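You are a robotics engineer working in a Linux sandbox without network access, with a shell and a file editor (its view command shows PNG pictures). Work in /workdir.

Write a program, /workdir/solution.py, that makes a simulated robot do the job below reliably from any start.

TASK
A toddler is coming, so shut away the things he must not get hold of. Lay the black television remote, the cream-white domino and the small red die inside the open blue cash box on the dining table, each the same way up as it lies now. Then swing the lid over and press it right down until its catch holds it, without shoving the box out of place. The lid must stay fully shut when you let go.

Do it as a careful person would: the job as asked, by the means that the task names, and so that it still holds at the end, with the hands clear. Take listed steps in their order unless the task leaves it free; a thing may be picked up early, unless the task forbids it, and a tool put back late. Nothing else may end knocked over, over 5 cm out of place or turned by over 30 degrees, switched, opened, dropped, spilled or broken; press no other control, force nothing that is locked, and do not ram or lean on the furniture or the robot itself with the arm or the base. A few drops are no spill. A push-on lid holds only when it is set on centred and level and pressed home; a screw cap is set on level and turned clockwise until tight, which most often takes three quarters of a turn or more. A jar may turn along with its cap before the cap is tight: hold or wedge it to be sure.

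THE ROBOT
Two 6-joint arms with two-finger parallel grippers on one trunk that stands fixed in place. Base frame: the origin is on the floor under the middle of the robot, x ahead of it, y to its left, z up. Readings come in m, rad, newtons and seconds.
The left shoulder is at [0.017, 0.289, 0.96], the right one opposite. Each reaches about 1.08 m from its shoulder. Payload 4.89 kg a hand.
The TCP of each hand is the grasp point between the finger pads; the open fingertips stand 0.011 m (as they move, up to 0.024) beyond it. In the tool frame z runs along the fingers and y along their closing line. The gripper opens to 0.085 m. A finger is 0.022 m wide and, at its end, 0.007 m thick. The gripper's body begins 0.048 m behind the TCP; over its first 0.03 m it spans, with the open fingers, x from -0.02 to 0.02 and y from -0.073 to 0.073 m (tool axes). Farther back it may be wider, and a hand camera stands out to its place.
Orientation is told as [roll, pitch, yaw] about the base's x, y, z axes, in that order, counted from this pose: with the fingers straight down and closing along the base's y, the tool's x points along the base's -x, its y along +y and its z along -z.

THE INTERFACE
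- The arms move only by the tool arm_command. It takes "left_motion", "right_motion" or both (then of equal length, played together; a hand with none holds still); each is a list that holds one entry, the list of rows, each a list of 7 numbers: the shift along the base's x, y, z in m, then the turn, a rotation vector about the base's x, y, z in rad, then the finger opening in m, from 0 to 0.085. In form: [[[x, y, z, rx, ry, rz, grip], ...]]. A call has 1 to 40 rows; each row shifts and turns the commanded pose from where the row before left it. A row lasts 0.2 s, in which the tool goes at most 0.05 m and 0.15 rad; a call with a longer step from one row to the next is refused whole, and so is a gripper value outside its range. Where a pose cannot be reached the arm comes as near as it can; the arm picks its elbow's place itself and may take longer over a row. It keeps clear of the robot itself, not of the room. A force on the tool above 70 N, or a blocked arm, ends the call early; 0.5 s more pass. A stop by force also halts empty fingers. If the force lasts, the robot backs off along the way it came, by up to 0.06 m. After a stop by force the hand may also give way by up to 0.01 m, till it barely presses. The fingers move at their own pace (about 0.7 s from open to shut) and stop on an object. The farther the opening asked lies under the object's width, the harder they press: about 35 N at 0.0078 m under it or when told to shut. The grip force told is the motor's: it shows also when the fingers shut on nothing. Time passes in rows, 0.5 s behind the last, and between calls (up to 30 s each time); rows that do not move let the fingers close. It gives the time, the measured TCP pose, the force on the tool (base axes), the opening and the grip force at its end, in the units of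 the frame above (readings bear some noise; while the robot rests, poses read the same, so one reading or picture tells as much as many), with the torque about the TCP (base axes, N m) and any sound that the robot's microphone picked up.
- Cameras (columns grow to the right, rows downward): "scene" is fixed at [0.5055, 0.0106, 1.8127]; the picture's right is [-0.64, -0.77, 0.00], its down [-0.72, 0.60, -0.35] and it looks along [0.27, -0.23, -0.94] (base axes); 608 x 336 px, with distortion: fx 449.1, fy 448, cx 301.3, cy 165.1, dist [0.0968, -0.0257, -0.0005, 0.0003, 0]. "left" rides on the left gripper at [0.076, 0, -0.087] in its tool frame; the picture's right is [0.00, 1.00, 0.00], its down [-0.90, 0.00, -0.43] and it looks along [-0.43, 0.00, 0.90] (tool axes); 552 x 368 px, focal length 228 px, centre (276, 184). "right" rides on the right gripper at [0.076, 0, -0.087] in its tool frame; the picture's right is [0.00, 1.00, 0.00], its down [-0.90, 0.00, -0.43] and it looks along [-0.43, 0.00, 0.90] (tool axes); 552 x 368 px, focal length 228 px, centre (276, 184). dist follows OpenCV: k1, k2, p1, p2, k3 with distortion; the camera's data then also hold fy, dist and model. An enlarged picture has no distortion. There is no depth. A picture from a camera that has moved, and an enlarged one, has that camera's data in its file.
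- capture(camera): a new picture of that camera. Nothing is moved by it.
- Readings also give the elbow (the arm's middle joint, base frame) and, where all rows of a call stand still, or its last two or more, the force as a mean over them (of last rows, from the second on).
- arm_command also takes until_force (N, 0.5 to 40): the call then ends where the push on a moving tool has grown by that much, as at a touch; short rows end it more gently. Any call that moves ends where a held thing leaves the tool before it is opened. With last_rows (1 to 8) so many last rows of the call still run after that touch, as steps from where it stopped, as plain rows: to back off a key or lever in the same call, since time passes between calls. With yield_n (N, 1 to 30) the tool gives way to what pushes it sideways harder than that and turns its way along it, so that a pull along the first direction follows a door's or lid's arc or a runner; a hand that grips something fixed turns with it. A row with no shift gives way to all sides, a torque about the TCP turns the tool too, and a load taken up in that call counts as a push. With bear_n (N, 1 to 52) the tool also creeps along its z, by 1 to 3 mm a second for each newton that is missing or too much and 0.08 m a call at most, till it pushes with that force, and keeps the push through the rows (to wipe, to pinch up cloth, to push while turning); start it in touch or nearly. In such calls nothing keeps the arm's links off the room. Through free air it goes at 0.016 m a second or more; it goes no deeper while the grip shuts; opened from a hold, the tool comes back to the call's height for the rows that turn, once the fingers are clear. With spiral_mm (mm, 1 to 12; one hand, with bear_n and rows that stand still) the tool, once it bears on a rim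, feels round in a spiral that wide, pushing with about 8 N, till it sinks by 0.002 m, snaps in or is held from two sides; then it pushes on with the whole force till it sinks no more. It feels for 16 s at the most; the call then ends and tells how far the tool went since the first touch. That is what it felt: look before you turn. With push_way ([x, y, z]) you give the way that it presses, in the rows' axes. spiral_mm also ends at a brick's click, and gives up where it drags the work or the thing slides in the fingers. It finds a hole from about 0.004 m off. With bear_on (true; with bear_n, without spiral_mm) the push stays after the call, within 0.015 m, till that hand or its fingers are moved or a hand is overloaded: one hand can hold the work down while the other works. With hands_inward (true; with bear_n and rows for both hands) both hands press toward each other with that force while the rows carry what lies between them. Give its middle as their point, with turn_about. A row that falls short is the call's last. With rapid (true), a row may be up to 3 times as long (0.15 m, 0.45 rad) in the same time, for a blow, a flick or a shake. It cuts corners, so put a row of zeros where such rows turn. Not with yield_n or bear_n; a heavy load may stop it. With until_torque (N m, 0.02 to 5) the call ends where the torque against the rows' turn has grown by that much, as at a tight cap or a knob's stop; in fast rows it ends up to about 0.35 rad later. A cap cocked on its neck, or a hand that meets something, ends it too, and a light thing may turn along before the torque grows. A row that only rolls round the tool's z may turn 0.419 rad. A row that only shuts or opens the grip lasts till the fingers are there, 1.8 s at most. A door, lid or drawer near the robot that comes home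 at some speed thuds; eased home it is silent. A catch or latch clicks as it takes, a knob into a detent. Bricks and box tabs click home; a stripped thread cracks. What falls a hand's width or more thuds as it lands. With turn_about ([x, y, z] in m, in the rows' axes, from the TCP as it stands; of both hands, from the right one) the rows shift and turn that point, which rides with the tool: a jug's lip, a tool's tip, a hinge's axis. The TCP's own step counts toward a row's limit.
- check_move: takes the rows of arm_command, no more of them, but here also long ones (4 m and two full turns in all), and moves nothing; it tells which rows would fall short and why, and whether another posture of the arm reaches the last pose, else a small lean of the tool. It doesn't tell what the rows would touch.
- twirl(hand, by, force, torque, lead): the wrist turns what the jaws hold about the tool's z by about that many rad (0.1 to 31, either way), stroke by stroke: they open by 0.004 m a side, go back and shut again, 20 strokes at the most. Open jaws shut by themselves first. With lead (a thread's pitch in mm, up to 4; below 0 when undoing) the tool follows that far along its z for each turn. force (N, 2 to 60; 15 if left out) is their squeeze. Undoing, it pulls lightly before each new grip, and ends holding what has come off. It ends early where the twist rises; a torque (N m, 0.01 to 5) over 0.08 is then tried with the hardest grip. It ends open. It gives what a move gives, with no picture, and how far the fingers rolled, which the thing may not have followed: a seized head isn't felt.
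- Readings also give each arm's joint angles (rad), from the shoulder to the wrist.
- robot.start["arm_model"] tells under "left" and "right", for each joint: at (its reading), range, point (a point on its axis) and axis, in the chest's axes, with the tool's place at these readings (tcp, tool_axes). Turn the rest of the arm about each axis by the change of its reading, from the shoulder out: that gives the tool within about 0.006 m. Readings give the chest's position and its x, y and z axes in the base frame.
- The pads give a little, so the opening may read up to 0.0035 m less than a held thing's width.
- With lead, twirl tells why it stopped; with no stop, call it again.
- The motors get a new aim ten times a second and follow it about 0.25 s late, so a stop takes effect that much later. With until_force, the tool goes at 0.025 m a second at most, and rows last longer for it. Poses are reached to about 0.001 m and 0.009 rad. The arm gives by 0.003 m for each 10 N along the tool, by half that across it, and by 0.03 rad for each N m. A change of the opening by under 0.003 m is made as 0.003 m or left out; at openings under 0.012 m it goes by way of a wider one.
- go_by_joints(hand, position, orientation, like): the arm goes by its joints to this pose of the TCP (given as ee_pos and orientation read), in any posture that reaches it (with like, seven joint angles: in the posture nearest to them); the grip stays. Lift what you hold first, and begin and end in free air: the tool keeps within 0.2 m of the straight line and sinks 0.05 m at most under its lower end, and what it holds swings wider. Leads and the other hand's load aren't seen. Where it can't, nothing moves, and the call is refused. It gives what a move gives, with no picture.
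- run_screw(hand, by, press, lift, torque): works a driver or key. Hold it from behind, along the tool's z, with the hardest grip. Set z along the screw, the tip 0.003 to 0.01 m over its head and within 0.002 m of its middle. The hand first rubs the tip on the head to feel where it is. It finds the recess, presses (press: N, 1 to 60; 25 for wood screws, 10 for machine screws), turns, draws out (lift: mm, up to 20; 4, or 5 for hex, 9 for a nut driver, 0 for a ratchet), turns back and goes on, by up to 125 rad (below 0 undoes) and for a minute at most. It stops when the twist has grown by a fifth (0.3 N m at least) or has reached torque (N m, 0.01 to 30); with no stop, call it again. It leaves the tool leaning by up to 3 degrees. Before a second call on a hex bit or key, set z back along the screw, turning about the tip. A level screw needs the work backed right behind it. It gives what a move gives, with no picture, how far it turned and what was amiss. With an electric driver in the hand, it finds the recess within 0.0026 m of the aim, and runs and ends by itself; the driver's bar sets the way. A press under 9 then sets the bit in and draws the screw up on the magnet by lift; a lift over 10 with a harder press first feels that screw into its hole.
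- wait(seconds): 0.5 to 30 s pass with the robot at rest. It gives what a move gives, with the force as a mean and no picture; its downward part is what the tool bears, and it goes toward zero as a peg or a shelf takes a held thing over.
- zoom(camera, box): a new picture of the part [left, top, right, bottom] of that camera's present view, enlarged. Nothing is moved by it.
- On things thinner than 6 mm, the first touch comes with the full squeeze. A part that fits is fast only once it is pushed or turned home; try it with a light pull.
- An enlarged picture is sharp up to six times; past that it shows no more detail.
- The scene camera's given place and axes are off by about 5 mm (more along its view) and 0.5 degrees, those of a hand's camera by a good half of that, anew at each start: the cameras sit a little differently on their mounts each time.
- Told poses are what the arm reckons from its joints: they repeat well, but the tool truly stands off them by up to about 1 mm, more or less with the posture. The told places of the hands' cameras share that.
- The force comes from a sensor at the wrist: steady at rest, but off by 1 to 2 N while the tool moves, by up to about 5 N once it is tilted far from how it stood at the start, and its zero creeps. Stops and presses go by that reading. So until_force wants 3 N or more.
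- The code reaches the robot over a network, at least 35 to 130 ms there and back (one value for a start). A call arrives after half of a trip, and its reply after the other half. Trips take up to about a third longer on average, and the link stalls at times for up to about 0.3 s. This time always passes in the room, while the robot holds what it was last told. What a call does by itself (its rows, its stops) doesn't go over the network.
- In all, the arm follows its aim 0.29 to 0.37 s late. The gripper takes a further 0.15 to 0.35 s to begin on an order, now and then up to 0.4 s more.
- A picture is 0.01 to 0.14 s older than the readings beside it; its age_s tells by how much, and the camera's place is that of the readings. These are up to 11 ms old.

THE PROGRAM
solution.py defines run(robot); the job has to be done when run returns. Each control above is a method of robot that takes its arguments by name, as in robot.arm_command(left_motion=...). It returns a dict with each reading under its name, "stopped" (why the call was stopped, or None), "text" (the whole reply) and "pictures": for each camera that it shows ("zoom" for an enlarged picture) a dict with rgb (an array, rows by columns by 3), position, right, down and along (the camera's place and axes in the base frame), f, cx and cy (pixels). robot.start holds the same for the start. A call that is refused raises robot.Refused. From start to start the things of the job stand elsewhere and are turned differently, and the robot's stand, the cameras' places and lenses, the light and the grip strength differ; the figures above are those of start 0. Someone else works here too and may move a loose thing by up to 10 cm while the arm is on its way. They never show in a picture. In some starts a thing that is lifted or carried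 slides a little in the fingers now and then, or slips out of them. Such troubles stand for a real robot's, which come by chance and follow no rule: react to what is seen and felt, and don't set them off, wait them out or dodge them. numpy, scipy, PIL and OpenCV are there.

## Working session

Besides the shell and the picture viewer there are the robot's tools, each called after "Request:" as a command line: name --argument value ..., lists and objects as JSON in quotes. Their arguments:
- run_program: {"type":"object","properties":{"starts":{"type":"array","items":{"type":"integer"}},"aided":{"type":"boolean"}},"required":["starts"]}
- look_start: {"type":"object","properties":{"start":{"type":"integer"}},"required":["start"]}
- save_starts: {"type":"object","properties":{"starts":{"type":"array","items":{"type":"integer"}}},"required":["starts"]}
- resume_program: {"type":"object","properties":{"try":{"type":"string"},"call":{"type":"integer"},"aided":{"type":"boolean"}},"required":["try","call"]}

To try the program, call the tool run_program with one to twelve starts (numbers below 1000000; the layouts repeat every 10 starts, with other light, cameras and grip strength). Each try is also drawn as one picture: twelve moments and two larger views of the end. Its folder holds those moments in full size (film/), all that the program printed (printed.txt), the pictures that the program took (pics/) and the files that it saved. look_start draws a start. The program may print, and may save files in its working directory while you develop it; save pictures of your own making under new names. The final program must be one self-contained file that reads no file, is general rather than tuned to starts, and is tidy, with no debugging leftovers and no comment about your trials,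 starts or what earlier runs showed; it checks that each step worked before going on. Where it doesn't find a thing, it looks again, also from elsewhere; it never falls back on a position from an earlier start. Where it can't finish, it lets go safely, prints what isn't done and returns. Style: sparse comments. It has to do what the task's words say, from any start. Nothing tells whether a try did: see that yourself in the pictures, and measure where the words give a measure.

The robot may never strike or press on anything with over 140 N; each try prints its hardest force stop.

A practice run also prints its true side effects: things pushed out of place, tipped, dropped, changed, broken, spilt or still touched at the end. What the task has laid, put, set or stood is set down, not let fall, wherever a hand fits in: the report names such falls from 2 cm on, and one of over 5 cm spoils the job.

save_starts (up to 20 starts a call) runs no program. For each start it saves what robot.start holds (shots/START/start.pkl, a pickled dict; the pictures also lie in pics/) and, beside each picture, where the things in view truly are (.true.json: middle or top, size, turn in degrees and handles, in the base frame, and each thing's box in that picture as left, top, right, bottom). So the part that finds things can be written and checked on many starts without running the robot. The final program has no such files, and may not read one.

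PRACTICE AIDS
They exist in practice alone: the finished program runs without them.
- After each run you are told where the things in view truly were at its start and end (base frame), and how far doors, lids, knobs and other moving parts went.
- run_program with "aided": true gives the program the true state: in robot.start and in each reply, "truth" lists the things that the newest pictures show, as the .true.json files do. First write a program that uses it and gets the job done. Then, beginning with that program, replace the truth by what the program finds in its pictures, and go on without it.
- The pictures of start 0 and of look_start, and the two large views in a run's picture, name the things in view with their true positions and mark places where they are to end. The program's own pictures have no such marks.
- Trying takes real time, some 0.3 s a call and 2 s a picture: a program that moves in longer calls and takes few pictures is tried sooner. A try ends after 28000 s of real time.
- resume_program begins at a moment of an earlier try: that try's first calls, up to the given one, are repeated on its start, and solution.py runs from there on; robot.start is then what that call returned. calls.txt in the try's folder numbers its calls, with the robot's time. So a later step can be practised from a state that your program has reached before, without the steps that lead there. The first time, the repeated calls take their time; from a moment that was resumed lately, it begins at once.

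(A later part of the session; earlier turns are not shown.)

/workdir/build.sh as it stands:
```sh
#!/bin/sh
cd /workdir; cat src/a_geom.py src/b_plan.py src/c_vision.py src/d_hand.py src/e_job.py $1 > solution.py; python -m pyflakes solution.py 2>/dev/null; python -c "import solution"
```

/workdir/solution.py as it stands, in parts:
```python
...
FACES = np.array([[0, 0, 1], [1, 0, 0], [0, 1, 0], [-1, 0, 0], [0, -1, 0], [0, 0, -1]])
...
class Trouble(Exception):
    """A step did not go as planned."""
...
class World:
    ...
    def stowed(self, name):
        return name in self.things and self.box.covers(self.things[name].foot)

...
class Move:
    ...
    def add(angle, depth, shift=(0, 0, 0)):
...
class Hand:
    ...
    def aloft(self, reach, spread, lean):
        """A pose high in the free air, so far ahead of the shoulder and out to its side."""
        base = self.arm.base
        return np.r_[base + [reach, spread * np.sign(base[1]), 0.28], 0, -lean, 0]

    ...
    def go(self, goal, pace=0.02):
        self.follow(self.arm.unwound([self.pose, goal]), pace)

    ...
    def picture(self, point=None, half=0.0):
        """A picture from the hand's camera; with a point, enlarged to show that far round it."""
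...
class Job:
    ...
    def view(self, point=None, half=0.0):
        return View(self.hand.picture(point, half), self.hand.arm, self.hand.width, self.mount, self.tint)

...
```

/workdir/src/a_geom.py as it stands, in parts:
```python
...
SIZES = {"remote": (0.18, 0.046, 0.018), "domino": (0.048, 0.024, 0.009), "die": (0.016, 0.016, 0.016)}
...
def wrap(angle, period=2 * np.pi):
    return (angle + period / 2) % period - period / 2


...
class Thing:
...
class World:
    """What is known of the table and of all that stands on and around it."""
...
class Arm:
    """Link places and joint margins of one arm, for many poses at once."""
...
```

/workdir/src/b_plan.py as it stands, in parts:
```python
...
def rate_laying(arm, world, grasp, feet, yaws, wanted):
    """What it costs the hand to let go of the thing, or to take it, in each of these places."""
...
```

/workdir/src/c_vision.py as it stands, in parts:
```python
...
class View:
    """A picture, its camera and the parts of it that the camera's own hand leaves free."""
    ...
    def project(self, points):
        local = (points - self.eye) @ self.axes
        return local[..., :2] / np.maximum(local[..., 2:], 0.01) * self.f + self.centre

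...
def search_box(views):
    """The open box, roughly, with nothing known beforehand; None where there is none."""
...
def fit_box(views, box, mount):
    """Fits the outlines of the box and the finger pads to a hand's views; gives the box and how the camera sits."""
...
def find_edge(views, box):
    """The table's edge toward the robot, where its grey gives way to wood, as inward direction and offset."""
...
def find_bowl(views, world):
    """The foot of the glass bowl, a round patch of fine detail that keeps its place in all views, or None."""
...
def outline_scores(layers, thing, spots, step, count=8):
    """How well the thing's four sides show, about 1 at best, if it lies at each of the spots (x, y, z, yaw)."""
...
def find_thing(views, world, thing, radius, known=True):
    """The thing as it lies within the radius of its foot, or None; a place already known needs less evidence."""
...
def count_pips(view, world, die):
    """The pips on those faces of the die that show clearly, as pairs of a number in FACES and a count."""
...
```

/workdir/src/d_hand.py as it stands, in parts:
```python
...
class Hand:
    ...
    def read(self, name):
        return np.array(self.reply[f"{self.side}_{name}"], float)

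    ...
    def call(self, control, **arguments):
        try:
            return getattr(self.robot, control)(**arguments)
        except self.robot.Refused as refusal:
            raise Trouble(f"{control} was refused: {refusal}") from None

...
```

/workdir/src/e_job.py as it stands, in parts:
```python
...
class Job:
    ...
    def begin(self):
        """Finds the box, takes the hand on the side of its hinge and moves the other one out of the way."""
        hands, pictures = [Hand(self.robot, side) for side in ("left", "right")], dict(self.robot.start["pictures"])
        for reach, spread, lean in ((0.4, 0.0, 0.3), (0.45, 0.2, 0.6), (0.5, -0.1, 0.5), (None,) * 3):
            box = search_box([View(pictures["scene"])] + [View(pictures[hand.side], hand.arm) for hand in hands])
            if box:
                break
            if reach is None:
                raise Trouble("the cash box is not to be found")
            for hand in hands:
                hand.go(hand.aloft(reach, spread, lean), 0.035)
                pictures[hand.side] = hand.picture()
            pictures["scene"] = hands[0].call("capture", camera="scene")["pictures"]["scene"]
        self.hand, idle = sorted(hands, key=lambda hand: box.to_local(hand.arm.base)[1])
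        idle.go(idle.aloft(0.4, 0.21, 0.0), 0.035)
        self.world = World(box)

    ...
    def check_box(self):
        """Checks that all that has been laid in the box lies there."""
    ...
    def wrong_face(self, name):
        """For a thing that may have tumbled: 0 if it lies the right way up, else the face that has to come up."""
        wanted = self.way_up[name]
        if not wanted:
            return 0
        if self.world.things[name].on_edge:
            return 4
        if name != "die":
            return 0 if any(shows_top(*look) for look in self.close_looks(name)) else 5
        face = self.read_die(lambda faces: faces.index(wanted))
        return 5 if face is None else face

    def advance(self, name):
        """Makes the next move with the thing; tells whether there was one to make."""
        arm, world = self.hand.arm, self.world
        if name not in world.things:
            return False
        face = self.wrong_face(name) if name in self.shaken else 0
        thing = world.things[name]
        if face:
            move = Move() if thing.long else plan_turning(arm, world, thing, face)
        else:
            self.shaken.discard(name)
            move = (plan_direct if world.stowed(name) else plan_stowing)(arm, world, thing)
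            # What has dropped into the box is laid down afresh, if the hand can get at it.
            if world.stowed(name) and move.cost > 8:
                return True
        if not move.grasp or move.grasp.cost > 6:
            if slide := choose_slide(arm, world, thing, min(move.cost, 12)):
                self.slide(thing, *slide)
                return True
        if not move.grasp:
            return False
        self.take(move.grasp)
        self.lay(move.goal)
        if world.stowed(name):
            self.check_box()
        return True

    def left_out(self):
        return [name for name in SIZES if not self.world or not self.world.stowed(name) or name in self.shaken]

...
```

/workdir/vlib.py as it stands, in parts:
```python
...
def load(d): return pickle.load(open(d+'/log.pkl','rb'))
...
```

```bash
cd /workdir && cat > t_10.py <<'E'
import os; os.environ['OPENBLAS_NUM_THREADS']='1'
import sys,pickle,glob,json,numpy as np
for f in 'a_geom b_plan c_vision'.split(): exec(compile(open(f'src/{f}.py').read(),f,'exec'))
np.set_printoptions(suppress=True,precision=4,linewidth=200)
for d in sorted(glob.glob('runs/012_*')+glob.glob('runs/018_*'))[int(sys.argv[1])::2]:
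    s=int(d.split('start')[1]); L=pickle.load(open(d+'/log.pkl','rb'))
    st=pickle.load(open(f'shots/{s%10}/start.pkl','rb')); arm=Arm(st,'right')
    T={t['name']:t for t in json.load(open(f'shots/{s%10}/pics/000_scene.true.json'))['things']}['dice']
    views=[View(l['pic'],arm,l['width']) for l in L if l['tag']=='survey'][:6]
    box,mount=fit_box(views,search_box(views[:3]),np.zeros(6)); tint=np.median([v.tint for v in views],axis=0)
    world=World(box); world.edge=find_edge(views,box); world.bowl=find_bowl(views,world)
    die=find_thing(views,world,Thing('die',box.foot,0.,SIZES['die']),0.6,False)
    f=lambda t: t and '%s %3.0f'%(((t.foot-T['centre'])*1000)[:2].round(1),np.degrees(wrap(t.yaw-np.radians(T['yaw']),np.pi/2)))
    out=[f(die)]
    for l in [l for l in L if l['tag']=='survey_read_die'][:1]:
        v=View(l['pic'],arm,l['width'],mount,tint); t=find_thing([v],world,die,0.02); out+=[f(t),t and count_pips(v,world,t)]
    print(d,*out,flush=True)
E
(python t_10.py 0 > /tmp/o0 &  python t_10.py 1 > /tmp/o1; wait); cat /tmp/o0 /tmp/o1
cat > m3.py <<'E'
import sys,glob,pickle,cv2,numpy as np
tiles=[]
for d in sorted(glob.glob(sys.argv[1])):
    L=pickle.load(open(d+'/log.pkl','rb')); l=[l for l in L if l['tag']=='check_box'][-1]
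    im=cv2.resize(l['pic']['rgb'],(480,320)).copy(); cv2.putText(im,d.split('start')[1],(5,25),0,0.8,(255,255,0),2); tiles.append(im)
while len(tiles)%4: tiles.append(tiles[0]*0)
cv2.imwrite('v/a.png',np.vstack([np.hstack(tiles[i:i+4]) for i in range(0,len(tiles),4)])[...,::-1])
E
python m3.py 'runs/018_*'
```

```text
runs/012_start51 [-0.8 -0.9]  -1 [-0.5 -0.9]  -3 [(0, 1)]
runs/012_start54 [ 1.  -1.3]   1 [-0.3 -1.2]  -2 [(0, 1), (3, 3)]
runs/012_start56 [ 0.4 -0.9]  -1 [-0.9 -0.5]   3 [(0, 1), (4, 3)]
runs/012_start58 [-0.9 -0.1]   5 [-1.  -0.1]  -2 [(0, 1)]
runs/012_start60 [-1.  -1.3]   1 [-1.  -0.6]  -1 [(0, 1)]
runs/012_start53 [0.1 0.3]  -3 [-1.4  0.2]  -4 [(0, 1)]
runs/012_start55 [-1.9 -1.5]  -2 [-1.8 -0.3]  -0 [(0, 1)]
runs/012_start57 [-0.5 -1. ]  -1 [ 0.1 -0.3]  -0 [(0, 1)]
runs/012_start59 [0.5 0.6]   5 [-0.1  1.3]  -2 [(0, 1)]
runs/012_start61 [-0.9  0. ]   1 [-0.2  0.3]  -2 [(0, 1)]
runs/012_start63 [ 0.9 -0.6]  -1 [-0.6 -0.2]   2 [(0, 1)]
runs/018_start65 [-0.6 -1.2]  -1 [-0.2 -0.5]  -1 [(0, 1)]
runs/018_start67 [-0.5 -1.3]  -3 [-0.4 -0.6]  -1 [(0, 1)]
runs/018_start69 [ 1.4 -0.4]   2 [-0.5  0.4]  -2 [(0, 1)]
runs/018_start71 [-1.6 -1. ]  -5 [-1.1 -0.7]   0 [(0, 1), (3, 2)]
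runs/018_start73 [ 1.6 -1.1]  -3 [ 0.2 -1.2]  -4 [(0, 1)]Traceback (most recent call last):
  File "/workdir/t_10.py", line 6, in <module>
    s=int(d.split('start')[1]); L=pickle.load(open(d+'/log.pkl','rb'))
                                              ~~~~^^^^^^^^^^^^^^^^^^^
FileNotFoundError: [Errno 2] No such file or directory: 'runs/012_start62/log.pkl'
```

View /workdir/v/a.png

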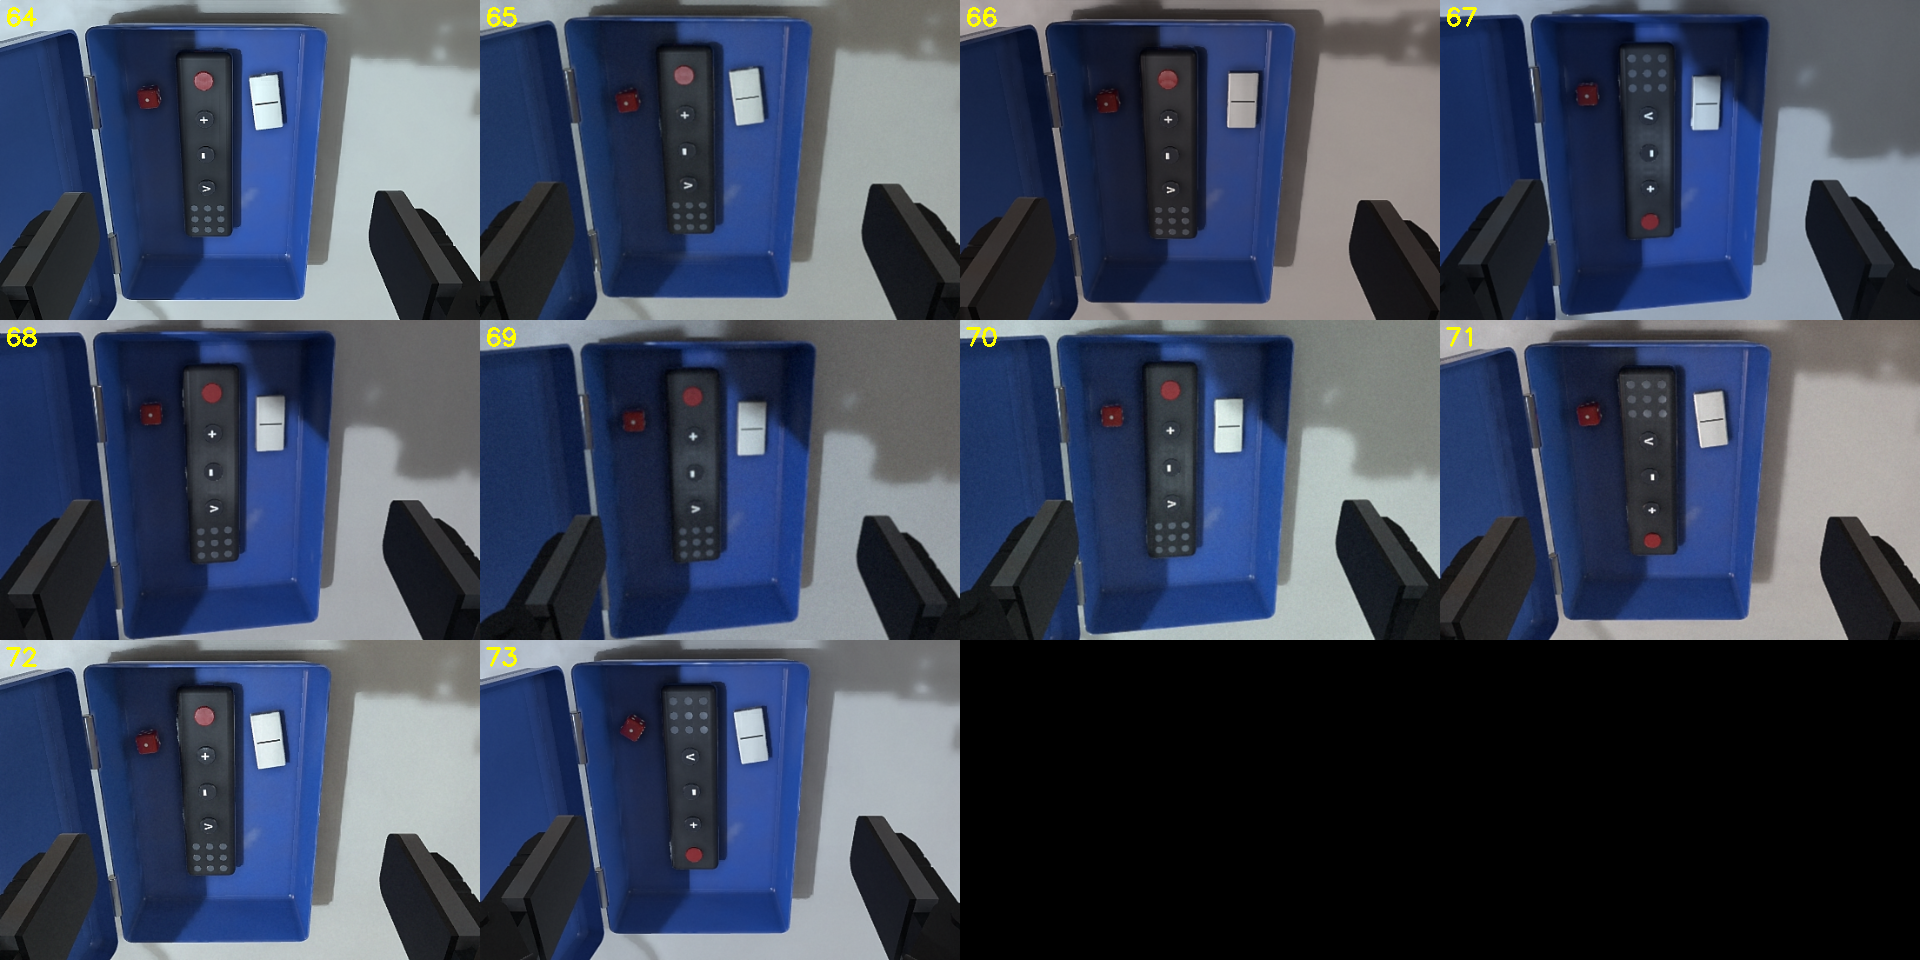

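```bash
cd /workdir && python - <<'E'
p='src/e_job.py'; s=open(p).read()
old=s[s.index("        for reach, spread, lean in ((0.4, 0.0, 0.3)"):s.index("                pictures[hand.side] = hand.picture()")]
new='''        vantages = [(0.4, 0.0, 0.3), (0.45, 0.2, 0.6), (0.5, -0.1, 0.5)]
        while not (box := search_box([View(pictures["scene"])] + [View(pictures[hand.side], hand.arm) for hand in hands])):
            if not vantages:
                raise Trouble("the cash box is not to be found")
            vantage = vantages.pop(0)
            for hand in hands:
                hand.go(hand.aloft(*vantage), 0.035)
'''
s=s.replace(old,new)
old='''        if world.stowed(name):
            self.check_box()
        return True
'''
new='''        if world.stowed(name):
            self.check_box()
            if self.wrong_face(name):
                self.shaken.add(name)
        return True
'''
assert old in s; s=s.replace(old,new)
s=s.replace('"""For a thing that may have tumbled: 0 if it lies the right way up, else the face that has to come up."""','"""0 if the thing lies the right way up, else the number in FACES of the face that has to come up."""')
open(p,'w').write(s)
E
./build.sh && python - <<'E'
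import ast,collections,re
src=open('/workdir/solution.py').read(); t=ast.parse(src)
words=collections.Counter(re.findall(r'[A-Za-z_]\w*',src))
names=set()
for n in ast.walk(t):
    if isinstance(n,(ast.FunctionDef,ast.ClassDef)): names.add(n.name)
    if isinstance(n,ast.Name) and isinstance(n.ctx,ast.Store): names.add(n.id)
    if isinstance(n,ast.alias): names.add((n.asname or n.name).split('.')[0])
    if isinstance(n,ast.Attribute) and isinstance(n.ctx,ast.Store): names.add(n.attr)
print('once:',[n for n in names if words[n]<2])
for f in ast.walk(t):
    if isinstance(f,ast.FunctionDef):
        st={n.id for n in ast.walk(f) if isinstance(n,ast.Name) and isinstance(n.ctx,ast.Store)}|{a.arg for a in f.args.args}
        ld={n.id for n in ast.walk(f) if isinstance(n,ast.Name) and isinstance(n.ctx,ast.Load)}
        if st-ld-{'_','self'}: print(f.name,st-ld-{'_','self'})
print(len(src.splitlines()),'lines; longest',max(map(len,src.splitlines())),'; >125:',sum(len(l)>125 for l in src.splitlines()))
print([l.strip() for l in src.splitlines() if re.search(r'open\(|pickle|truth|print\(',l)])
print(*[l.strip() for l in src.splitlines() if l.strip().startswith('#')],sep='\n')
E
awk 'length>125{print FILENAME": "FNR": "length": "$0}' src/[a-e]_*.py
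```

```text
once: ['run']
1535 lines; longest 132 ; >125: 6
['print(f"Setback: {trouble}")', 'print(f"Stopped: {trouble}")', 'print("Not done: " + "; ".join(undone) if undone else "Done: all three things are in the box and its lid is latched.")']
# The cash box in its own frame: origin under its middle, x along the hinge, y toward the lock.
# ---------------------------------------------------------------- geometry
# ---------------------------------------------------------------- the arm's shape and reach
# ---------------------------------------------------------------- planning
# Close to an end that is tight itself, the path may be as tight.
# Neither before nor after the turn may the hand lean so far that its camera meets the table.
# The remote goes lengthwise toward the hinge, which leaves the others a strip along the front.
# On the remote the fingertip must stay off the row of keys.
# ---------------------------------------------------------------- seeing
# In a shadow the domino is darker than the table, but its dark middle line still shows.
# The six is blank, which only a sharp view without glare can tell.
# ---------------------------------------------------------------- moving
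# ---------------------------------------------------------------- the job
# Camera places and what they look at, in the box's frame, for a robot at its -x end.
# Looking
# A thing that this view misses a second time, though the survey finds it in the same place, is there.
# Handling
# One end has sunk in the fingers; a light push lays the remote flat.
# The steps
# What has dropped into the box is laid down afresh, if the hand can get at it.
src/b_plan.py: 240: 126:     costs += 2 * np.linalg.norm(feet - thing.foot, axis=1) + 10 * np.maximum(np.linalg.norm(feet - arm.base, axis=1) - 0.9, 0)
src/b_plan.py: 245: 132:         costs += np.min([sequel.cost + rate_laying(arm, world, sequel, feet, yaws + slack, 0.03) for sequel in sequels], axis=0) / 2
src/c_vision.py: 107: 128:     fits = [minimize(misfit, seed, method="Nelder-Mead", options=dict(initial_simplex=seed + simplex, xatol=0.002, fatol=0.002))
src/c_vision.py: 314: 128:             scores = outline_scores(layers, thing, spots, max(scale, width / 16)) + known * 0.12 * np.exp(-(moved / width) ** 2)
src/c_vision.py: 340: 127:         pixels = view.project(middle + normal * die.size[0] / 2 + patch @ np.array([across, np.cross(normal, across), normal]))
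src/d_hand.py: 92: 128:         return self.call("zoom", camera=self.side, box=[int(v) for v in (*middle - reach, *middle + reach)])["pictures"]["zoom"]
```

```bash
cd /workdir && python - <<'E'
def rep(p,old,new):
    s=open(p).read(); assert old in s,old; open(p,'w').write(s.replace(old,new))
rep('src/b_plan.py','''    costs += 2 * np.linalg.norm(feet - thing.foot, axis=1) + 10 * np.maximum(np.linalg.norm(feet - arm.base, axis=1) - 0.9, 0)
''','''    costs += 2 * np.linalg.norm(feet - thing.foot, axis=1)
    costs += 10 * np.maximum(np.linalg.norm(feet - arm.base, axis=1) - 0.9, 0)
''')
rep('src/b_plan.py','''        costs += np.min([sequel.cost + rate_laying(arm, world, sequel, feet, yaws + slack, 0.03) for sequel in sequels], axis=0) / 2
''','''        rated = [sequel.cost + rate_laying(arm, world, sequel, feet, yaws + slack, 0.03) for sequel in sequels]
        costs += np.min(rated, axis=0) / 2
''')
rep('src/c_vision.py','''    fits = [minimize(misfit, seed, method="Nelder-Mead", options=dict(initial_simplex=seed + simplex, xatol=0.002, fatol=0.002))
''','''    limits = dict(xatol=0.002, fatol=0.002)
    fits = [minimize(misfit, seed, method="Nelder-Mead", options=dict(limits, initial_simplex=seed + simplex))
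''')
rep('src/c_vision.py','''            scores = outline_scores(layers, thing, spots, max(scale, width / 16)) + known * 0.12 * np.exp(-(moved / width) ** 2)
''','''            scores = outline_scores(layers, thing, spots, max(scale, width / 16))
            scores += known * 0.12 * np.exp(-(moved / width) ** 2)
''')
rep('src/c_vision.py','''        pixels = view.project(middle + normal * die.size[0] / 2 + patch @ np.array([across, np.cross(normal, across), normal]))
''','''        frame = np.array([across, np.cross(normal, across), normal])
        pixels = view.project(middle + normal * die.size[0] / 2 + patch @ frame)
''')
rep('src/d_hand.py','''        return self.call("zoom", camera=self.side, box=[int(v) for v in (*middle - reach, *middle + reach)])["pictures"]["zoom"]
''','''        window = [int(edge) for edge in (*middle - reach, *middle + reach)]
        return self.call("zoom", camera=self.side, box=window)["pictures"]["zoom"]
''')
E
./build.sh && cp -r src src_old/src_019 && cp solution.py final_019.py && python t_7.py | head -5 && tail -18 solution.py && md5sum solution.py
```

```text
laid 15
   [-0.08 -0.01  0.27] [2.9 1.8]   -4 | all [2.9 1.8]   -4 [(0, 3)]
   [-0.16  0.1   0.18] [2.  2.5]   -1 | all [2.3 2.1]   -3 [(0, 3), (3, 6)]
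   [-0.1  -0.16  0.19] [2.8 0.6]   -0 | all [2.5 1.5]   -4 [(0, 3), (3, 6)]
   [-0.18 -0.05  0.18] [2.1 1.2]    0 | all [2.6 1.5]   -1 [(3, 6)]
                if self.latched or not forces:
                    return
            except Trouble as trouble:
                self.recover(trouble)


def run(robot):
    job = Job(robot)
    try:
        job.begin()
        job.fill()
        if all(map(job.world.stowed, SIZES)):
            job.shut()
    except Trouble as trouble:
        print(f"Stopped: {trouble}")
    undone = [f"the {name} is not in the box the right way up" for name in job.left_out()]
    undone += ["the lid is not latched"] * (not job.latched)
    print("Not done: " + "; ".join(undone) if undone else "Done: all three things are in the box and its lid is latched.")
c512562e0ba7980603172469297def1e  solution.py
```

Request:
run_program --starts '[74,75,76,77,78,79,80,81,82,83,84,85]'

```text
start 74: the program ran to its end; ended at 333 s after 118 calls; force stops 0; side effects: none; picture: runs/019_start74/film.png
truly, at the start (base frame, m): television remote middle [0.849, -0.306, 0.799], turned 153.0 degrees; cash box top [0.88, -0.03, 0.794], turned 180.0 degrees; domino middle [0.741, -0.186, 0.794], turned 146.0 degrees; dice middle [0.934, -0.401, 0.798], turned -179.0 degrees; cash box lid middle [0.88, -0.16, 0.924], turned to 105.0 degrees (shut 0.0, open 105.0)
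truly, at the end (base frame, m): television remote middle [0.872, -0.034, 0.803], turned -180.0 degrees; cash box top [0.88, -0.03, 0.794], turned 180.0 degrees; dice middle [0.82, -0.081, 0.802], turned 6.0 degrees; cash box lid middle [0.88, -0.028, 0.866], turned to -0.0 degrees (shut 0.0, open 105.0); cash box middle [0.88, -0.03, 0.816], turned 180.0 degrees; television remote power key middle [0.804, -0.034, 0.814], slid to -0.0 (shut 0.0, open 0.002); glass bowl middle [1.11, -0.26, 0.874], turned 180.0 degrees
truly, parts that move: cash box lid turns from 0 (shut) to 105 (open) degrees: 105 at the start, -0 to 105 on the way, -0 at the end; television remote power key slides from 0 (shut) to 2 (open) mm: -0 at the start, -0 to -0 on the way, -0 at the end; television remote channel up key slides from 0 (shut) to 2 (open) mm: -0 at the start, -0 to -0 on the way, -0 at the end; television remote channel down key slides from 0 (shut) to 2 (open) mm: -0 at the start, -0 to -0 on the way, -0 at the end; television remote volume key slides from 0 (shut) to 2 (open) mm: -0 at the start, -0 to -0 on the way, -0 at the end
Done: all three things are in the box and its lid is latched.

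start 75: the program ran to its end; ended at 308 s after 104 calls; force stops 0; side effects: none; picture: runs/019_start75/film.png
truly, at the start (base frame, m): television remote middle [0.751, -0.285, 0.799], turned 4.0 degrees; cash box top [0.88, -0.03, 0.794], turned 180.0 degrees; domino middle [0.783, -0.375, 0.794], turned -139.0 degrees; dice middle [0.8, -0.431, 0.798], turned 17.0 degrees; cash box lid middle [0.88, -0.16, 0.924], turned to 105.0 degrees (shut 0.0, open 105.0)
truly, at the end (base frame, m): television remote middle [0.871, -0.036, 0.803], turned 180.0 degrees; cash box top [0.88, -0.03, 0.794], turned 180.0 degrees; domino middle [0.825, 0.013, 0.798], turned -172.0 degrees; dice middle [0.826, -0.083, 0.802], turned -172.0 degrees; cash box lid middle [0.88, -0.028, 0.866], turned to -0.0 degrees (shut 0.0, open 105.0); television remote channel up key middle [0.836, -0.036, 0.814], slid to -0.0 (shut 0.0, open 0.002); cash box middle [0.88, -0.03, 0.816], turned 180.0 degrees; television remote power key middle [0.803, -0.036, 0.814], slid to -0.0 (shut 0.0, open 0.002); glass bowl middle [1.11, -0.26, 0.874], turned 180.0 degrees
truly, parts that move: cash box lid turns from 0 (shut) to 105 (open) degrees: 105 at the start, -0 to 105 on the way, -0 at the end; television remote volume key slides from 0 (shut) to 2 (open) mm: -0 at the start, -0 to -0 on the way, -0 at the end; television remote channel down key slides from 0 (shut) to 2 (open) mm: -0 at the start, -0 to -0 on the way, -0 at the end; television remote channel up key slides from 0 (shut) to 2 (open) mm: -0 at the start, -0 to -0 on the way, -0 at the end; television remote power key slides from 0 (shut) to 2 (open) mm: -0 at the start, -0 to -0 on the way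, -0 at the end
Done: all three things are in the box and its lid is latched.

start 76: the program ran to its end; ended at 353 s after 131 calls; force stops 0; side effects: none; picture: runs/019_start76/film.png
truly, at the start (base frame, m): television remote middle [0.884, -0.546, 0.799], turned 176.0 degrees; cash box top [0.93, -0.13, 0.794], turned -180.0 degrees; domino middle [0.793, -0.454, 0.794], turned -86.0 degrees; dice middle [0.887, -0.303, 0.798], turned -112.0 degrees; cash box lid middle [0.93, -0.26, 0.924], turned to 105.0 degrees (shut 0.0, open 105.0)
truly, at the end (base frame, m): television remote middle [0.92, -0.134, 0.803], turned -180.0 degrees; cash box top [0.93, -0.13, 0.794], turned -180.0 degrees; domino middle [0.879, -0.087, 0.798], turned -174.0 degrees; dice middle [0.871, -0.183, 0.802], turned 92.0 degrees; cash box lid middle [0.93, -0.128, 0.866], turned to -0.0 degrees (shut 0.0, open 105.0); television remote channel up key middle [0.885, -0.135, 0.814], slid to -0.0 (shut 0.0, open 0.002); cash box middle [0.93, -0.13, 0.816], turned -180.0 degrees; television remote power key middle [0.852, -0.135, 0.814], slid to -0.0 (shut 0.0, open 0.002); glass bowl middle [1.16, -0.36, 0.874], turned -180.0 degrees
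truly, parts that move: cash box lid turns from 0 (shut) to 105 (open) degrees: 105 at the start, -0 to 105 on the way, -0 at the end; television remote power key slides from 0 (shut) to 2 (open) mm: -0 at the start, -0 to -0 on the way, -0 at the end; television remote channel up key slides from 0 (shut) to 2 (open) mm: -0 at the start, -0 to -0 on the way, -0 at the end; television remote channel down key slides from 0 (shut) to 2 (open) mm: -0 at the start, -0 to -0 on the way, -0 at the end; television remote volume key slides from 0 (shut) to 2 (open) mm: -0 at the start, -0 to -0 on the way, -0 at the end
Setback: stopped in row 9 (right hand): the held thing left the tool; the commanded pose is now the measured one
Done: all three things are in the box and its lid is latched.

start 77: the program ran to its end; ended at 328 s after 118 calls; force stops 0; side effects: none; picture: runs/019_start77/film.png
truly, at the start (base frame, m): television remote middle [0.737, -0.28, 0.799], turned 111.0 degrees; cash box top [0.88, -0.08, 0.794], turned -180.0 degrees; domino middle [0.886, -0.238, 0.794], turned 12.0 degrees; dice middle [0.722, -0.485, 0.798], turned 20.0 degrees; cash box lid middle [0.88, -0.21, 0.924], turned to 105.0 degrees (shut 0.0, open 105.0)
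truly, at the end (base frame, m): television remote middle [0.866, -0.086, 0.803], turned 0.0 degrees; cash box top [0.88, -0.08, 0.794], turned -180.0 degrees; dice middle [0.819, -0.135, 0.802], turned 90.0 degrees; cash box lid middle [0.88, -0.078, 0.866], turned to -0.0 degrees (shut 0.0, open 105.0); television remote volume key middle [0.835, -0.086, 0.814], slid to -0.0 (shut 0.0, open 0.002); cash box middle [0.88, -0.08, 0.816], turned -180.0 degrees; glass bowl middle [1.11, -0.31, 0.874], turned -180.0 degrees
truly, parts that move: cash box lid turns from 0 (shut) to 105 (open) degrees: 105 at the start, -0 to 105 on the way, -0 at the end; television remote power key slides from 0 (shut) to 2 (open) mm: -0 at the start, -0 to -0 on the way, -0 at the end; television remote channel up key slides from 0 (shut) to 2 (open) mm: -0 at the start, -0 to -0 on the way, -0 at the end; television remote channel down key slides from 0 (shut) to 2 (open) mm: -0 at the start, -0 to -0 on the way, -0 at the end; television remote volume key slides from 0 (shut) to 2 (open) mm: -0 at the start, -0 to -0 on the way, -0 at the end
Done: all three things are in the box and its lid is latched.

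start 78: the program ran to its end; ended at 521 s after 201 calls; force stops 0; side effects: none; picture: runs/019_start78/film.png
truly, at the start (base frame, m): television remote middle [0.908, -0.4, 0.799], turned -80.0 degrees; cash box top [0.88, -0.08, 0.794], turned -180.0 degrees; domino middle [0.785, -0.354, 0.794], turned 102.0 degrees; dice middle [0.7, -0.351, 0.798], turned 26.0 degrees; cash box lid middle [0.88, -0.21, 0.924], turned to 105.0 degrees (shut 0.0, open 105.0)
truly, at the end (base frame, m): television remote middle [0.865, -0.086, 0.803], turned 180.0 degrees; cash box top [0.88, -0.08, 0.794], turned -180.0 degrees; domino middle [0.832, -0.034, 0.798], turned 0.0 degrees; dice middle [0.817, -0.133, 0.802], turned -90.0 degrees; cash box lid middle [0.88, -0.078, 0.866], turned to -0.0 degrees (shut 0.0, open 105.0); television remote channel up key middle [0.83, -0.086, 0.814], slid to -0.0 (shut 0.0, open 0.002); cash box middle [0.88, -0.08, 0.816], turned -180.0 degrees; television remote power key middle [0.797, -0.086, 0.814], slid to -0.0 (shut 0.0, open 0.002); glass bowl middle [1.11, -0.31, 0.874], turned -180.0 degrees
truly, parts that move: cash box lid turns from 0 (shut) to 105 (open) degrees: 105 at the start, -0 to 105 on the way, -0 at the end; television remote volume key slides from 0 (shut) to 2 (open) mm: -0 at the start, -0 to -0 on the way, -0 at the end; television remote channel down key slides from 0 (shut) to 2 (open) mm: -0 at the start, -0 to -0 on the way, -0 at the end; television remote channel up key slides from 0 (shut) to 2 (open) mm: -0 at the start, -0 to -0 on the way, -0 at the end; television remote power key slides from 0 (shut) to 2 (open) mm: -0 at the start, -0 to -0 on the way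, -0 at the end
Setback: stopped in row 4 (right hand): the held thing left the tool; the commanded pose is now the measured one
Setback: stopped in row 20 (right hand): the held thing left the tool; the commanded pose is now the measured one
Done: all three things are in the box and its lid is latched.

start 79: the program ran to its end; ended at 378 s after 136 calls; force stops 0; side effects: none; picture: runs/019_start79/film.png
truly, at the start (base frame, m): television remote middle [0.819, -0.425, 0.799], turned -94.0 degrees; cash box top [0.88, -0.08, 0.794], turned -180.0 degrees; domino middle [0.915, -0.249, 0.794], turned -104.0 degrees; dice middle [0.914, -0.47, 0.798], turned -68.0 degrees; cash box lid middle [0.88, -0.21, 0.924], turned to 105.0 degrees (shut 0.0, open 105.0); television remote channel up key middle [0.817, -0.46, 0.81], slid to -0.0 (shut 0.0, open 0.002); television remote channel down key middle [0.819, -0.427, 0.81], slid to -0.0 (shut 0.0, open 0.002); television remote power key middle [0.815, -0.493, 0.81], slid to -0.0 (shut 0.0, open 0.002); television remote volume key middle [0.821, -0.394, 0.81], slid to -0.0 (shut 0.0, open 0.002)
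truly, at the end (base frame, m): television remote middle [0.868, -0.087, 0.803], turned -180.0 degrees; cash box top [0.88, -0.08, 0.794], turned -180.0 degrees; dice middle [0.823, -0.136, 0.802], turned -90.0 degrees; cash box lid middle [0.88, -0.078, 0.866], turned to -0.0 degrees (shut 0.0, open 105.0); television remote channel up key middle [0.833, -0.087, 0.814], slid to -0.0 (shut 0.0, open 0.002); cash box middle [0.88, -0.08, 0.816], turned -180.0 degrees; television remote power key middle [0.8, -0.087, 0.814], slid to -0.0 (shut 0.0, open 0.002); glass bowl middle [1.11, -0.31, 0.874], turned -180.0 degrees
truly, parts that move: cash box lid turns from 0 (shut) to 105 (open) degrees: 105 at the start, -0 to 105 on the way, -0 at the end; television remote channel up key slides from 0 (shut) to 2 (open) mm: -0 at the start, -0 to -0 on the way, -0 at the end; television remote channel down key slides from 0 (shut) to 2 (open) mm: -0 at the start, -0 to -0 on the way, -0 at the end; television remote power key slides from 0 (shut) to 2 (open) mm: -0 at the start, -0 to -0 on the way, -0 at the end; television remote volume key slides from 0 (shut) to 2 (open) mm: -0 at the start, -0 to -0 on the way, -0 at the end
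Not done: the lid is not latched

start 80: the program ran to its end; ended at 342 s after 118 calls; force stops 0; side effects: none; picture: runs/019_start80/film.png
truly, at the start (base frame, m): television remote middle [0.834, -0.303, 0.799], turned -98.0 degrees; cash box top [0.88, -0.08, 0.794], turned -180.0 degrees; domino middle [0.74, -0.222, 0.794], turned -52.0 degrees; dice middle [0.806, -0.426, 0.798], turned 19.0 degrees; cash box lid middle [0.88, -0.21, 0.924], turned to 105.0 degrees (shut 0.0, open 105.0); television remote power key middle [0.824, -0.37, 0.81], slid to -0.0 (shut 0.0, open 0.002); television remote channel up key middle [0.829, -0.338, 0.81], slid to -0.0 (shut 0.0, open 0.002)
truly, at the end (base frame, m): television remote middle [0.867, -0.086, 0.803], turned -180.0 degrees; cash box top [0.88, -0.08, 0.794], turned -180.0 degrees; domino middle [0.836, -0.038, 0.798], turned 180.0 degrees; dice middle [0.819, -0.135, 0.802], turned 180.0 degrees; cash box lid middle [0.88, -0.078, 0.866], turned to -0.0 degrees (shut 0.0, open 105.0); television remote channel up key middle [0.832, -0.086, 0.814], slid to -0.0 (shut 0.0, open 0.002); cash box middle [0.88, -0.08, 0.816], turned -180.0 degrees; television remote power key middle [0.799, -0.086, 0.814], slid to -0.0 (shut 0.0, open 0.002); glass bowl middle [1.11, -0.31, 0.874], turned -180.0 degrees
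truly, parts that move: cash box lid turns from 0 (shut) to 105 (open) degrees: 105 at the start, -0 to 105 on the way, -0 at the end; television remote power key slides from 0 (shut) to 2 (open) mm: -0 at the start, -0 to -0 on the way, -0 at the end; television remote channel up key slides from 0 (shut) to 2 (open) mm: -0 at the start, -0 to -0 on the way, -0 at the end; television remote volume key slides from 0 (shut) to 2 (open) mm: -0 at the start, -0 to -0 on the way, -0 at the end; television remote channel down key slides from 0 (shut) to 2 (open) mm: -0 at the start, -0 to -0 on the way, -0 at the end
Done: all three things are in the box and its lid is latched.

start 81: the program ran to its end; ended at 769 s after 290 calls; force stops 0; side effects: none; picture: runs/019_start81/film.png
truly, at the start (base frame, m): television remote middle [0.884, -0.318, 0.799], turned -53.0 degrees; cash box top [0.88, -0.03, 0.794], turned 180.0 degrees; domino middle [0.872, -0.171, 0.794], turned -85.0 degrees; dice middle [0.752, -0.197, 0.798], turned 18.0 degrees; cash box lid middle [0.88, -0.16, 0.924], turned to 105.0 degrees (shut 0.0, open 105.0); television remote volume key middle [0.865, -0.294, 0.81], slid to -0.0 (shut 0.0, open 0.002); television remote channel down key middle [0.885, -0.32, 0.81], slid to -0.0 (shut 0.0, open 0.002); television remote channel up key middle [0.905, -0.346, 0.81], slid to -0.0 (shut 0.0, open 0.002)
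truly, at the end (base frame, m): television remote middle [0.868, -0.036, 0.803], turned 0.0 degrees; cash box top [0.88, -0.03, 0.794], turned 180.0 degrees; domino middle [0.816, 0.015, 0.798], turned 90.0 degrees; dice middle [0.853, 0.02, 0.802], turned -135.0 degrees; cash box lid middle [0.88, -0.028, 0.866], turned to -0.0 degrees (shut 0.0, open 105.0); television remote channel down key middle [0.87, -0.036, 0.814], slid to -0.0 (shut 0.0, open 0.002); television remote volume key middle [0.837, -0.036, 0.814], slid to -0.0 (shut 0.0, open 0.002); cash box middle [0.88, -0.03, 0.816], turned 180.0 degrees; glass bowl middle [1.11, -0.26, 0.874], turned 180.0 degrees
truly, parts that move: cash box lid turns from 0 (shut) to 105 (open) degrees: 105 at the start, -0 to 105 on the way, -0 at the end; television remote volume key slides from 0 (shut) to 2 (open) mm: -0 at the start, -0 to -0 on the way, -0 at the end; television remote channel down key slides from 0 (shut) to 2 (open) mm: -0 at the start, -0 to -0 on the way, -0 at the end; television remote channel up key slides from 0 (shut) to 2 (open) mm: -0 at the start, -0 to -0 on the way, -0 at the end; television remote power key slides from 0 (shut) to 2 (open) mm: -0 at the start, -0 to -0 on the way, -0 at the end
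Setback: stopped in row 11 (right hand): the held thing left the tool; the commanded pose is now the measured one
Setback: stopped in row 8 (right hand): the held thing left the tool; the commanded pose is now the measured one
Setback: stopped in row 19 (right hand): the held thing left the tool; the commanded pose is now the measured one
Setback: stopped in row 5 (right hand): the held thing left the tool; the commanded pose is now the measured one
Done: all three things are in the box and its lid is latched.

start 82: the program ran to its end; ended at 464 s after 163 calls; force stops 0; side effects: none; picture: runs/019_start82/film.png
truly, at the start (base frame, m): television remote middle [0.741, -0.37, 0.799], turned -45.0 degrees; cash box top [0.88, -0.03, 0.794], turned -180.0 degrees; domino middle [0.943, -0.202, 0.794], turned 93.0 degrees; dice middle [0.978, -0.452, 0.798], turned -130.0 degrees; cash box lid middle [0.88, -0.16, 0.924], turned to 105.0 degrees (shut 0.0, open 105.0)
truly, at the end (base frame, m): television remote middle [0.866, -0.035, 0.803], turned -180.0 degrees; cash box top [0.88, -0.03, 0.794], turned -180.0 degrees; dice middle [0.827, -0.084, 0.802], turned 99.0 degrees; cash box lid middle [0.88, -0.028, 0.866], turned to -0.0 degrees (shut 0.0, open 105.0); television remote channel up key middle [0.831, -0.035, 0.814], slid to -0.0 (shut 0.0, open 0.002); cash box middle [0.88, -0.03, 0.816], turned -180.0 degrees; television remote power key middle [0.798, -0.035, 0.814], slid to -0.0 (shut 0.0, open 0.002); glass bowl middle [1.11, -0.26, 0.874], turned -180.0 degrees
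truly, parts that move: cash box lid turns from 0 (shut) to 105 (open) degrees: 105 at the start, -0 to 105 on the way, -0 at the end; television remote volume key slides from 0 (shut) to 2 (open) mm: -0 at the start, -0 to -0 on the way, -0 at the end; television remote channel down key slides from 0 (shut) to 2 (open) mm: -0 at the start, -0 to -0 on the way, -0 at the end; television remote channel up key slides from 0 (shut) to 2 (open) mm: -0 at the start, -0 to -0 on the way, -0 at the end; television remote power key slides from 0 (shut) to 2 (open) mm: -0 at the start, -0 to -0 on the way, -0 at the end
Setback: the remote is not where it was
Setback: the remote is not where it was
Done: all three things are in the box and its lid is latched.

start 83: the program ran to its end; ended at 407 s after 148 calls; force stops 0; side effects: none; picture: runs/019_start83/film.png
truly, at the start (base frame, m): television remote middle [0.838, -0.374, 0.799], turned 75.0 degrees; cash box top [0.88, -0.03, 0.794], turned -180.0 degrees; domino middle [0.696, -0.285, 0.794], turned -49.0 degrees; dice middle [0.952, -0.347, 0.798], turned 100.0 degrees; cash box lid middle [0.88, -0.16, 0.924], turned to 105.0 degrees (shut 0.0, open 105.0)
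truly, at the end (base frame, m): television remote middle [0.868, -0.035, 0.803], turned 0.0 degrees; cash box top [0.88, -0.03, 0.794], turned -180.0 degrees; domino middle [0.826, 0.017, 0.798], turned 9.0 degrees; dice middle [0.799, -0.085, 0.802], turned -31.0 degrees; cash box lid middle [0.88, -0.028, 0.866], turned to -0.0 degrees (shut 0.0, open 105.0); cash box middle [0.88, -0.03, 0.816], turned -180.0 degrees; glass bowl middle [1.11, -0.26, 0.874], turned -180.0 degrees
truly, parts that move: cash box lid turns from 0 (shut) to 105 (open) degrees: 105 at the start, -0 to 105 on the way, -0 at the end; television remote channel down key slides from 0 (shut) to 2 (open) mm: -0 at the start, -0 to -0 on the way, -0 at the end; television remote volume key slides from 0 (shut) to 2 (open) mm: -0 at the start, -0 to -0 on the way, -0 at the end; television remote channel up key slides from 0 (shut) to 2 (open) mm: -0 at the start, -0 to -0 on the way, -0 at the end; television remote power key slides from 0 (shut) to 2 (open) mm: -0 at the start, -0 to -0 on the way, -0 at the end
Setback: stopped in row 11 (right hand): the held thing left the tool; the commanded pose is now the measured one
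Setback: the die is not where it was
Done: all three things are in the box and its lid is latched.

start 84: the program ran to its end; ended at 319 s after 119 calls; force stops 0; side effects: none; picture: runs/019_start84/film.png
truly, at the start (base frame, m): television remote middle [0.849, -0.306, 0.799], turned 153.0 degrees; cash box top [0.88, -0.03, 0.794], turned -180.0 degrees; domino middle [0.741, -0.186, 0.794], turned 146.0 degrees; dice middle [0.934, -0.401, 0.798], turned -179.0 degrees; cash box lid middle [0.88, -0.16, 0.924], turned to 105.0 degrees (shut 0.0, open 105.0)
truly, at the end (base frame, m): television remote middle [0.871, -0.035, 0.803], turned -180.0 degrees; cash box top [0.88, -0.03, 0.794], turned -180.0 degrees; domino middle [0.825, 0.016, 0.798], turned -172.0 degrees; dice middle [0.821, -0.082, 0.802], turned 7.0 degrees; cash box lid middle [0.88, -0.028, 0.866], turned to -0.0 degrees (shut 0.0, open 105.0); television remote channel up key middle [0.836, -0.035, 0.814], slid to -0.0 (shut 0.0, open 0.002); cash box middle [0.88, -0.03, 0.816], turned -180.0 degrees; television remote power key middle [0.803, -0.035, 0.814], slid to -0.0 (shut 0.0, open 0.002); glass bowl middle [1.11, -0.26, 0.874], turned -180.0 degrees
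truly, parts that move: cash box lid turns from 0 (shut) to 105 (open) degrees: 105 at the start, -0 to 105 on the way, -0 at the end; television remote power key slides from 0 (shut) to 2 (open) mm: -0 at the start, -0 to -0 on the way, -0 at the end; television remote channel up key slides from 0 (shut) to 2 (open) mm: -0 at the start, -0 to -0 on the way, -0 at the end; television remote channel down key slides from 0 (shut) to 2 (open) mm: -0 at the start, -0 to -0 on the way, -0 at the end; television remote volume key slides from 0 (shut) to 2 (open) mm: -0 at the start, -0 to -0 on the way, -0 at the end
Done: all three things are in the box and its lid is latched.

start 85: the program ran to its end; ended at 467 s after 159 calls; force stops 0; side effects: none; picture: runs/019_start85/film.png
truly, at the start (base frame, m): television remote middle [0.751, -0.285, 0.799], turned 4.0 degrees; cash box top [0.88, -0.03, 0.794], turned -180.0 degrees; domino middle [0.783, -0.375, 0.794], turned -139.0 degrees; dice middle [0.8, -0.431, 0.798], turned 17.0 degrees; cash box lid middle [0.88, -0.16, 0.924], turned to 105.0 degrees (shut 0.0, open 105.0)
truly, at the end (base frame, m): television remote middle [0.872, -0.037, 0.803], turned -179.0 degrees; cash box top [0.88, -0.03, 0.794], turned -180.0 degrees; domino middle [0.827, 0.016, 0.798], turned 9.0 degrees; dice middle [0.823, -0.087, 0.802], turned 7.0 degrees; cash box lid middle [0.88, -0.028, 0.866], turned to -0.0 degrees (shut 0.0, open 105.0); television remote channel down key middle [0.87, -0.037, 0.814], slid to -0.0 (shut 0.0, open 0.002); television remote volume key middle [0.903, -0.037, 0.814], slid to -0.0 (shut 0.0, open 0.002); television remote channel up key middle [0.837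, -0.038, 0.814], slid to -0.0 (shut 0.0, open 0.002); cash box middle [0.88, -0.03, 0.816], turned -180.0 degrees; television remote power key middle [0.804, -0.038, 0.814], slid to -0.0 (shut 0.0, open 0.002); glass bowl middle [1.11, -0.26, 0.874], turned -180.0 degrees
truly, parts that move: cash box lid turns from 0 (shut) to 105 (open) degrees: 105 at the start, -0 to 105 on the way, -0 at the end; television remote volume key slides from 0 (shut) to 2 (open) mm: -0 at the start, -0 to -0 on the way, -0 at the end; television remote channel down key slides from 0 (shut) to 2 (open) mm: -0 at the start, -0 to -0 on the way, -0 at the end; television remote channel up key slides from 0 (shut) to 2 (open) mm: -0 at the start, -0 to -0 on the way, -0 at the end; television remote power key slides from 0 (shut) to 2 (open) mm: -0 at the start, -0 to -0 on the way, -0 at the end
Setback: stopped in row 12 (right hand): the held thing left the tool; the commanded pose is now the measured one
Setback: stopped in row 6 (right hand): the held thing left the tool; the commanded pose is now the measured one
Done: all three things are in the box and its lid is latched.
```

```bash
cd /workdir && ls runs/019_start79 runs/019_start79/pics | head -70; tail -42 runs/019_start79/calls.txt | cut -c1-260; echo; tail -14 runs/019_start77/calls.txt | cut -c1-260
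```

```text
runs/019_start79:
calls.txt
film
film.png
pics
printed.txt
solution.py

runs/019_start79/pics:
000_left.json
000_left.png
000_right.json
000_right.png
000_scene.json
000_scene.png
004_right.json
004_right.png
007_right.json
007_right.png
009_right.json
009_right.png
014_right.json
014_right.png
016_right.json
016_right.png
019_right.json
019_right.png
022_zoom.json
022_zoom.png
025_zoom.json
025_zoom.png
027_zoom.json
027_zoom.png
050_zoom.json
050_zoom.png
053_zoom.json
053_zoom.png
059_zoom.json
059_zoom.png
061_zoom.json
061_zoom.png
078_zoom.json
078_zoom.png
080_zoom.json
080_zoom.png
099_zoom.json
099_zoom.png
101_zoom.json
101_zoom.png
106_zoom.json
106_zoom.png
108_zoom.json
108_zoom.png
129_zoom.json
129_zoom.png
131_zoom.json
131_zoom.png
133_right.json
133_right.png
142_right.json
142_right.png
152_right.json
152_right.png
163_right.json
163_right.png
95 251.0 s arm_command
96 251.9 s arm_command
97 253.6 s arm_command
98 256.0 s arm_command
99 262.9 s arm_command
100 262.9 s zoom
101 265.6 s arm_command
102 265.6 s zoom
103 271.4 s arm_command
104 271.4 s capture
105 276.1 s arm_command
106 279.4 s arm_command
107 288.1 s arm_command
108 289.4 s arm_command
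109 291.5 s arm_command
110 297.6 s arm_command
111 297.7 s capture
112 300.0 s arm_command
113 304.1 s arm_command
114 309.7 s arm_command
115 314.4 s arm_command
116 316.3 s arm_command
117 319.1 s arm_command
118 321.6 s arm_command
119 325.7 s arm_command
120 325.8 s capture
121 328.1 s arm_command
122 332.2 s arm_command
123 338.1 s arm_command
124 342.8 s arm_command
125 344.7 s arm_command
126 347.2 s arm_command
127 349.5 s arm_command
128 353.6 s arm_command
129 353.7 s capture
130 356.1 s arm_command
131 360.4 s arm_command
132 366.3 s arm_command
133 371.0 s arm_command
134 372.9 s arm_command
135 375.6 s arm_command
136 377.9 s arm_command

105 281.6 s arm_command
106 284.9 s arm_command
107 293.7 s arm_command
108 295.0 s arm_command
109 297.2 s arm_command
110 303.4 s arm_command
111 303.5 s capture
112 305.7 s arm_command
113 309.9 s arm_command
114 316.0 s arm_command
115 320.7 s arm_command
116 322.7 s arm_command
117 325.4 s arm_command
118 327.7 s arm_command
```

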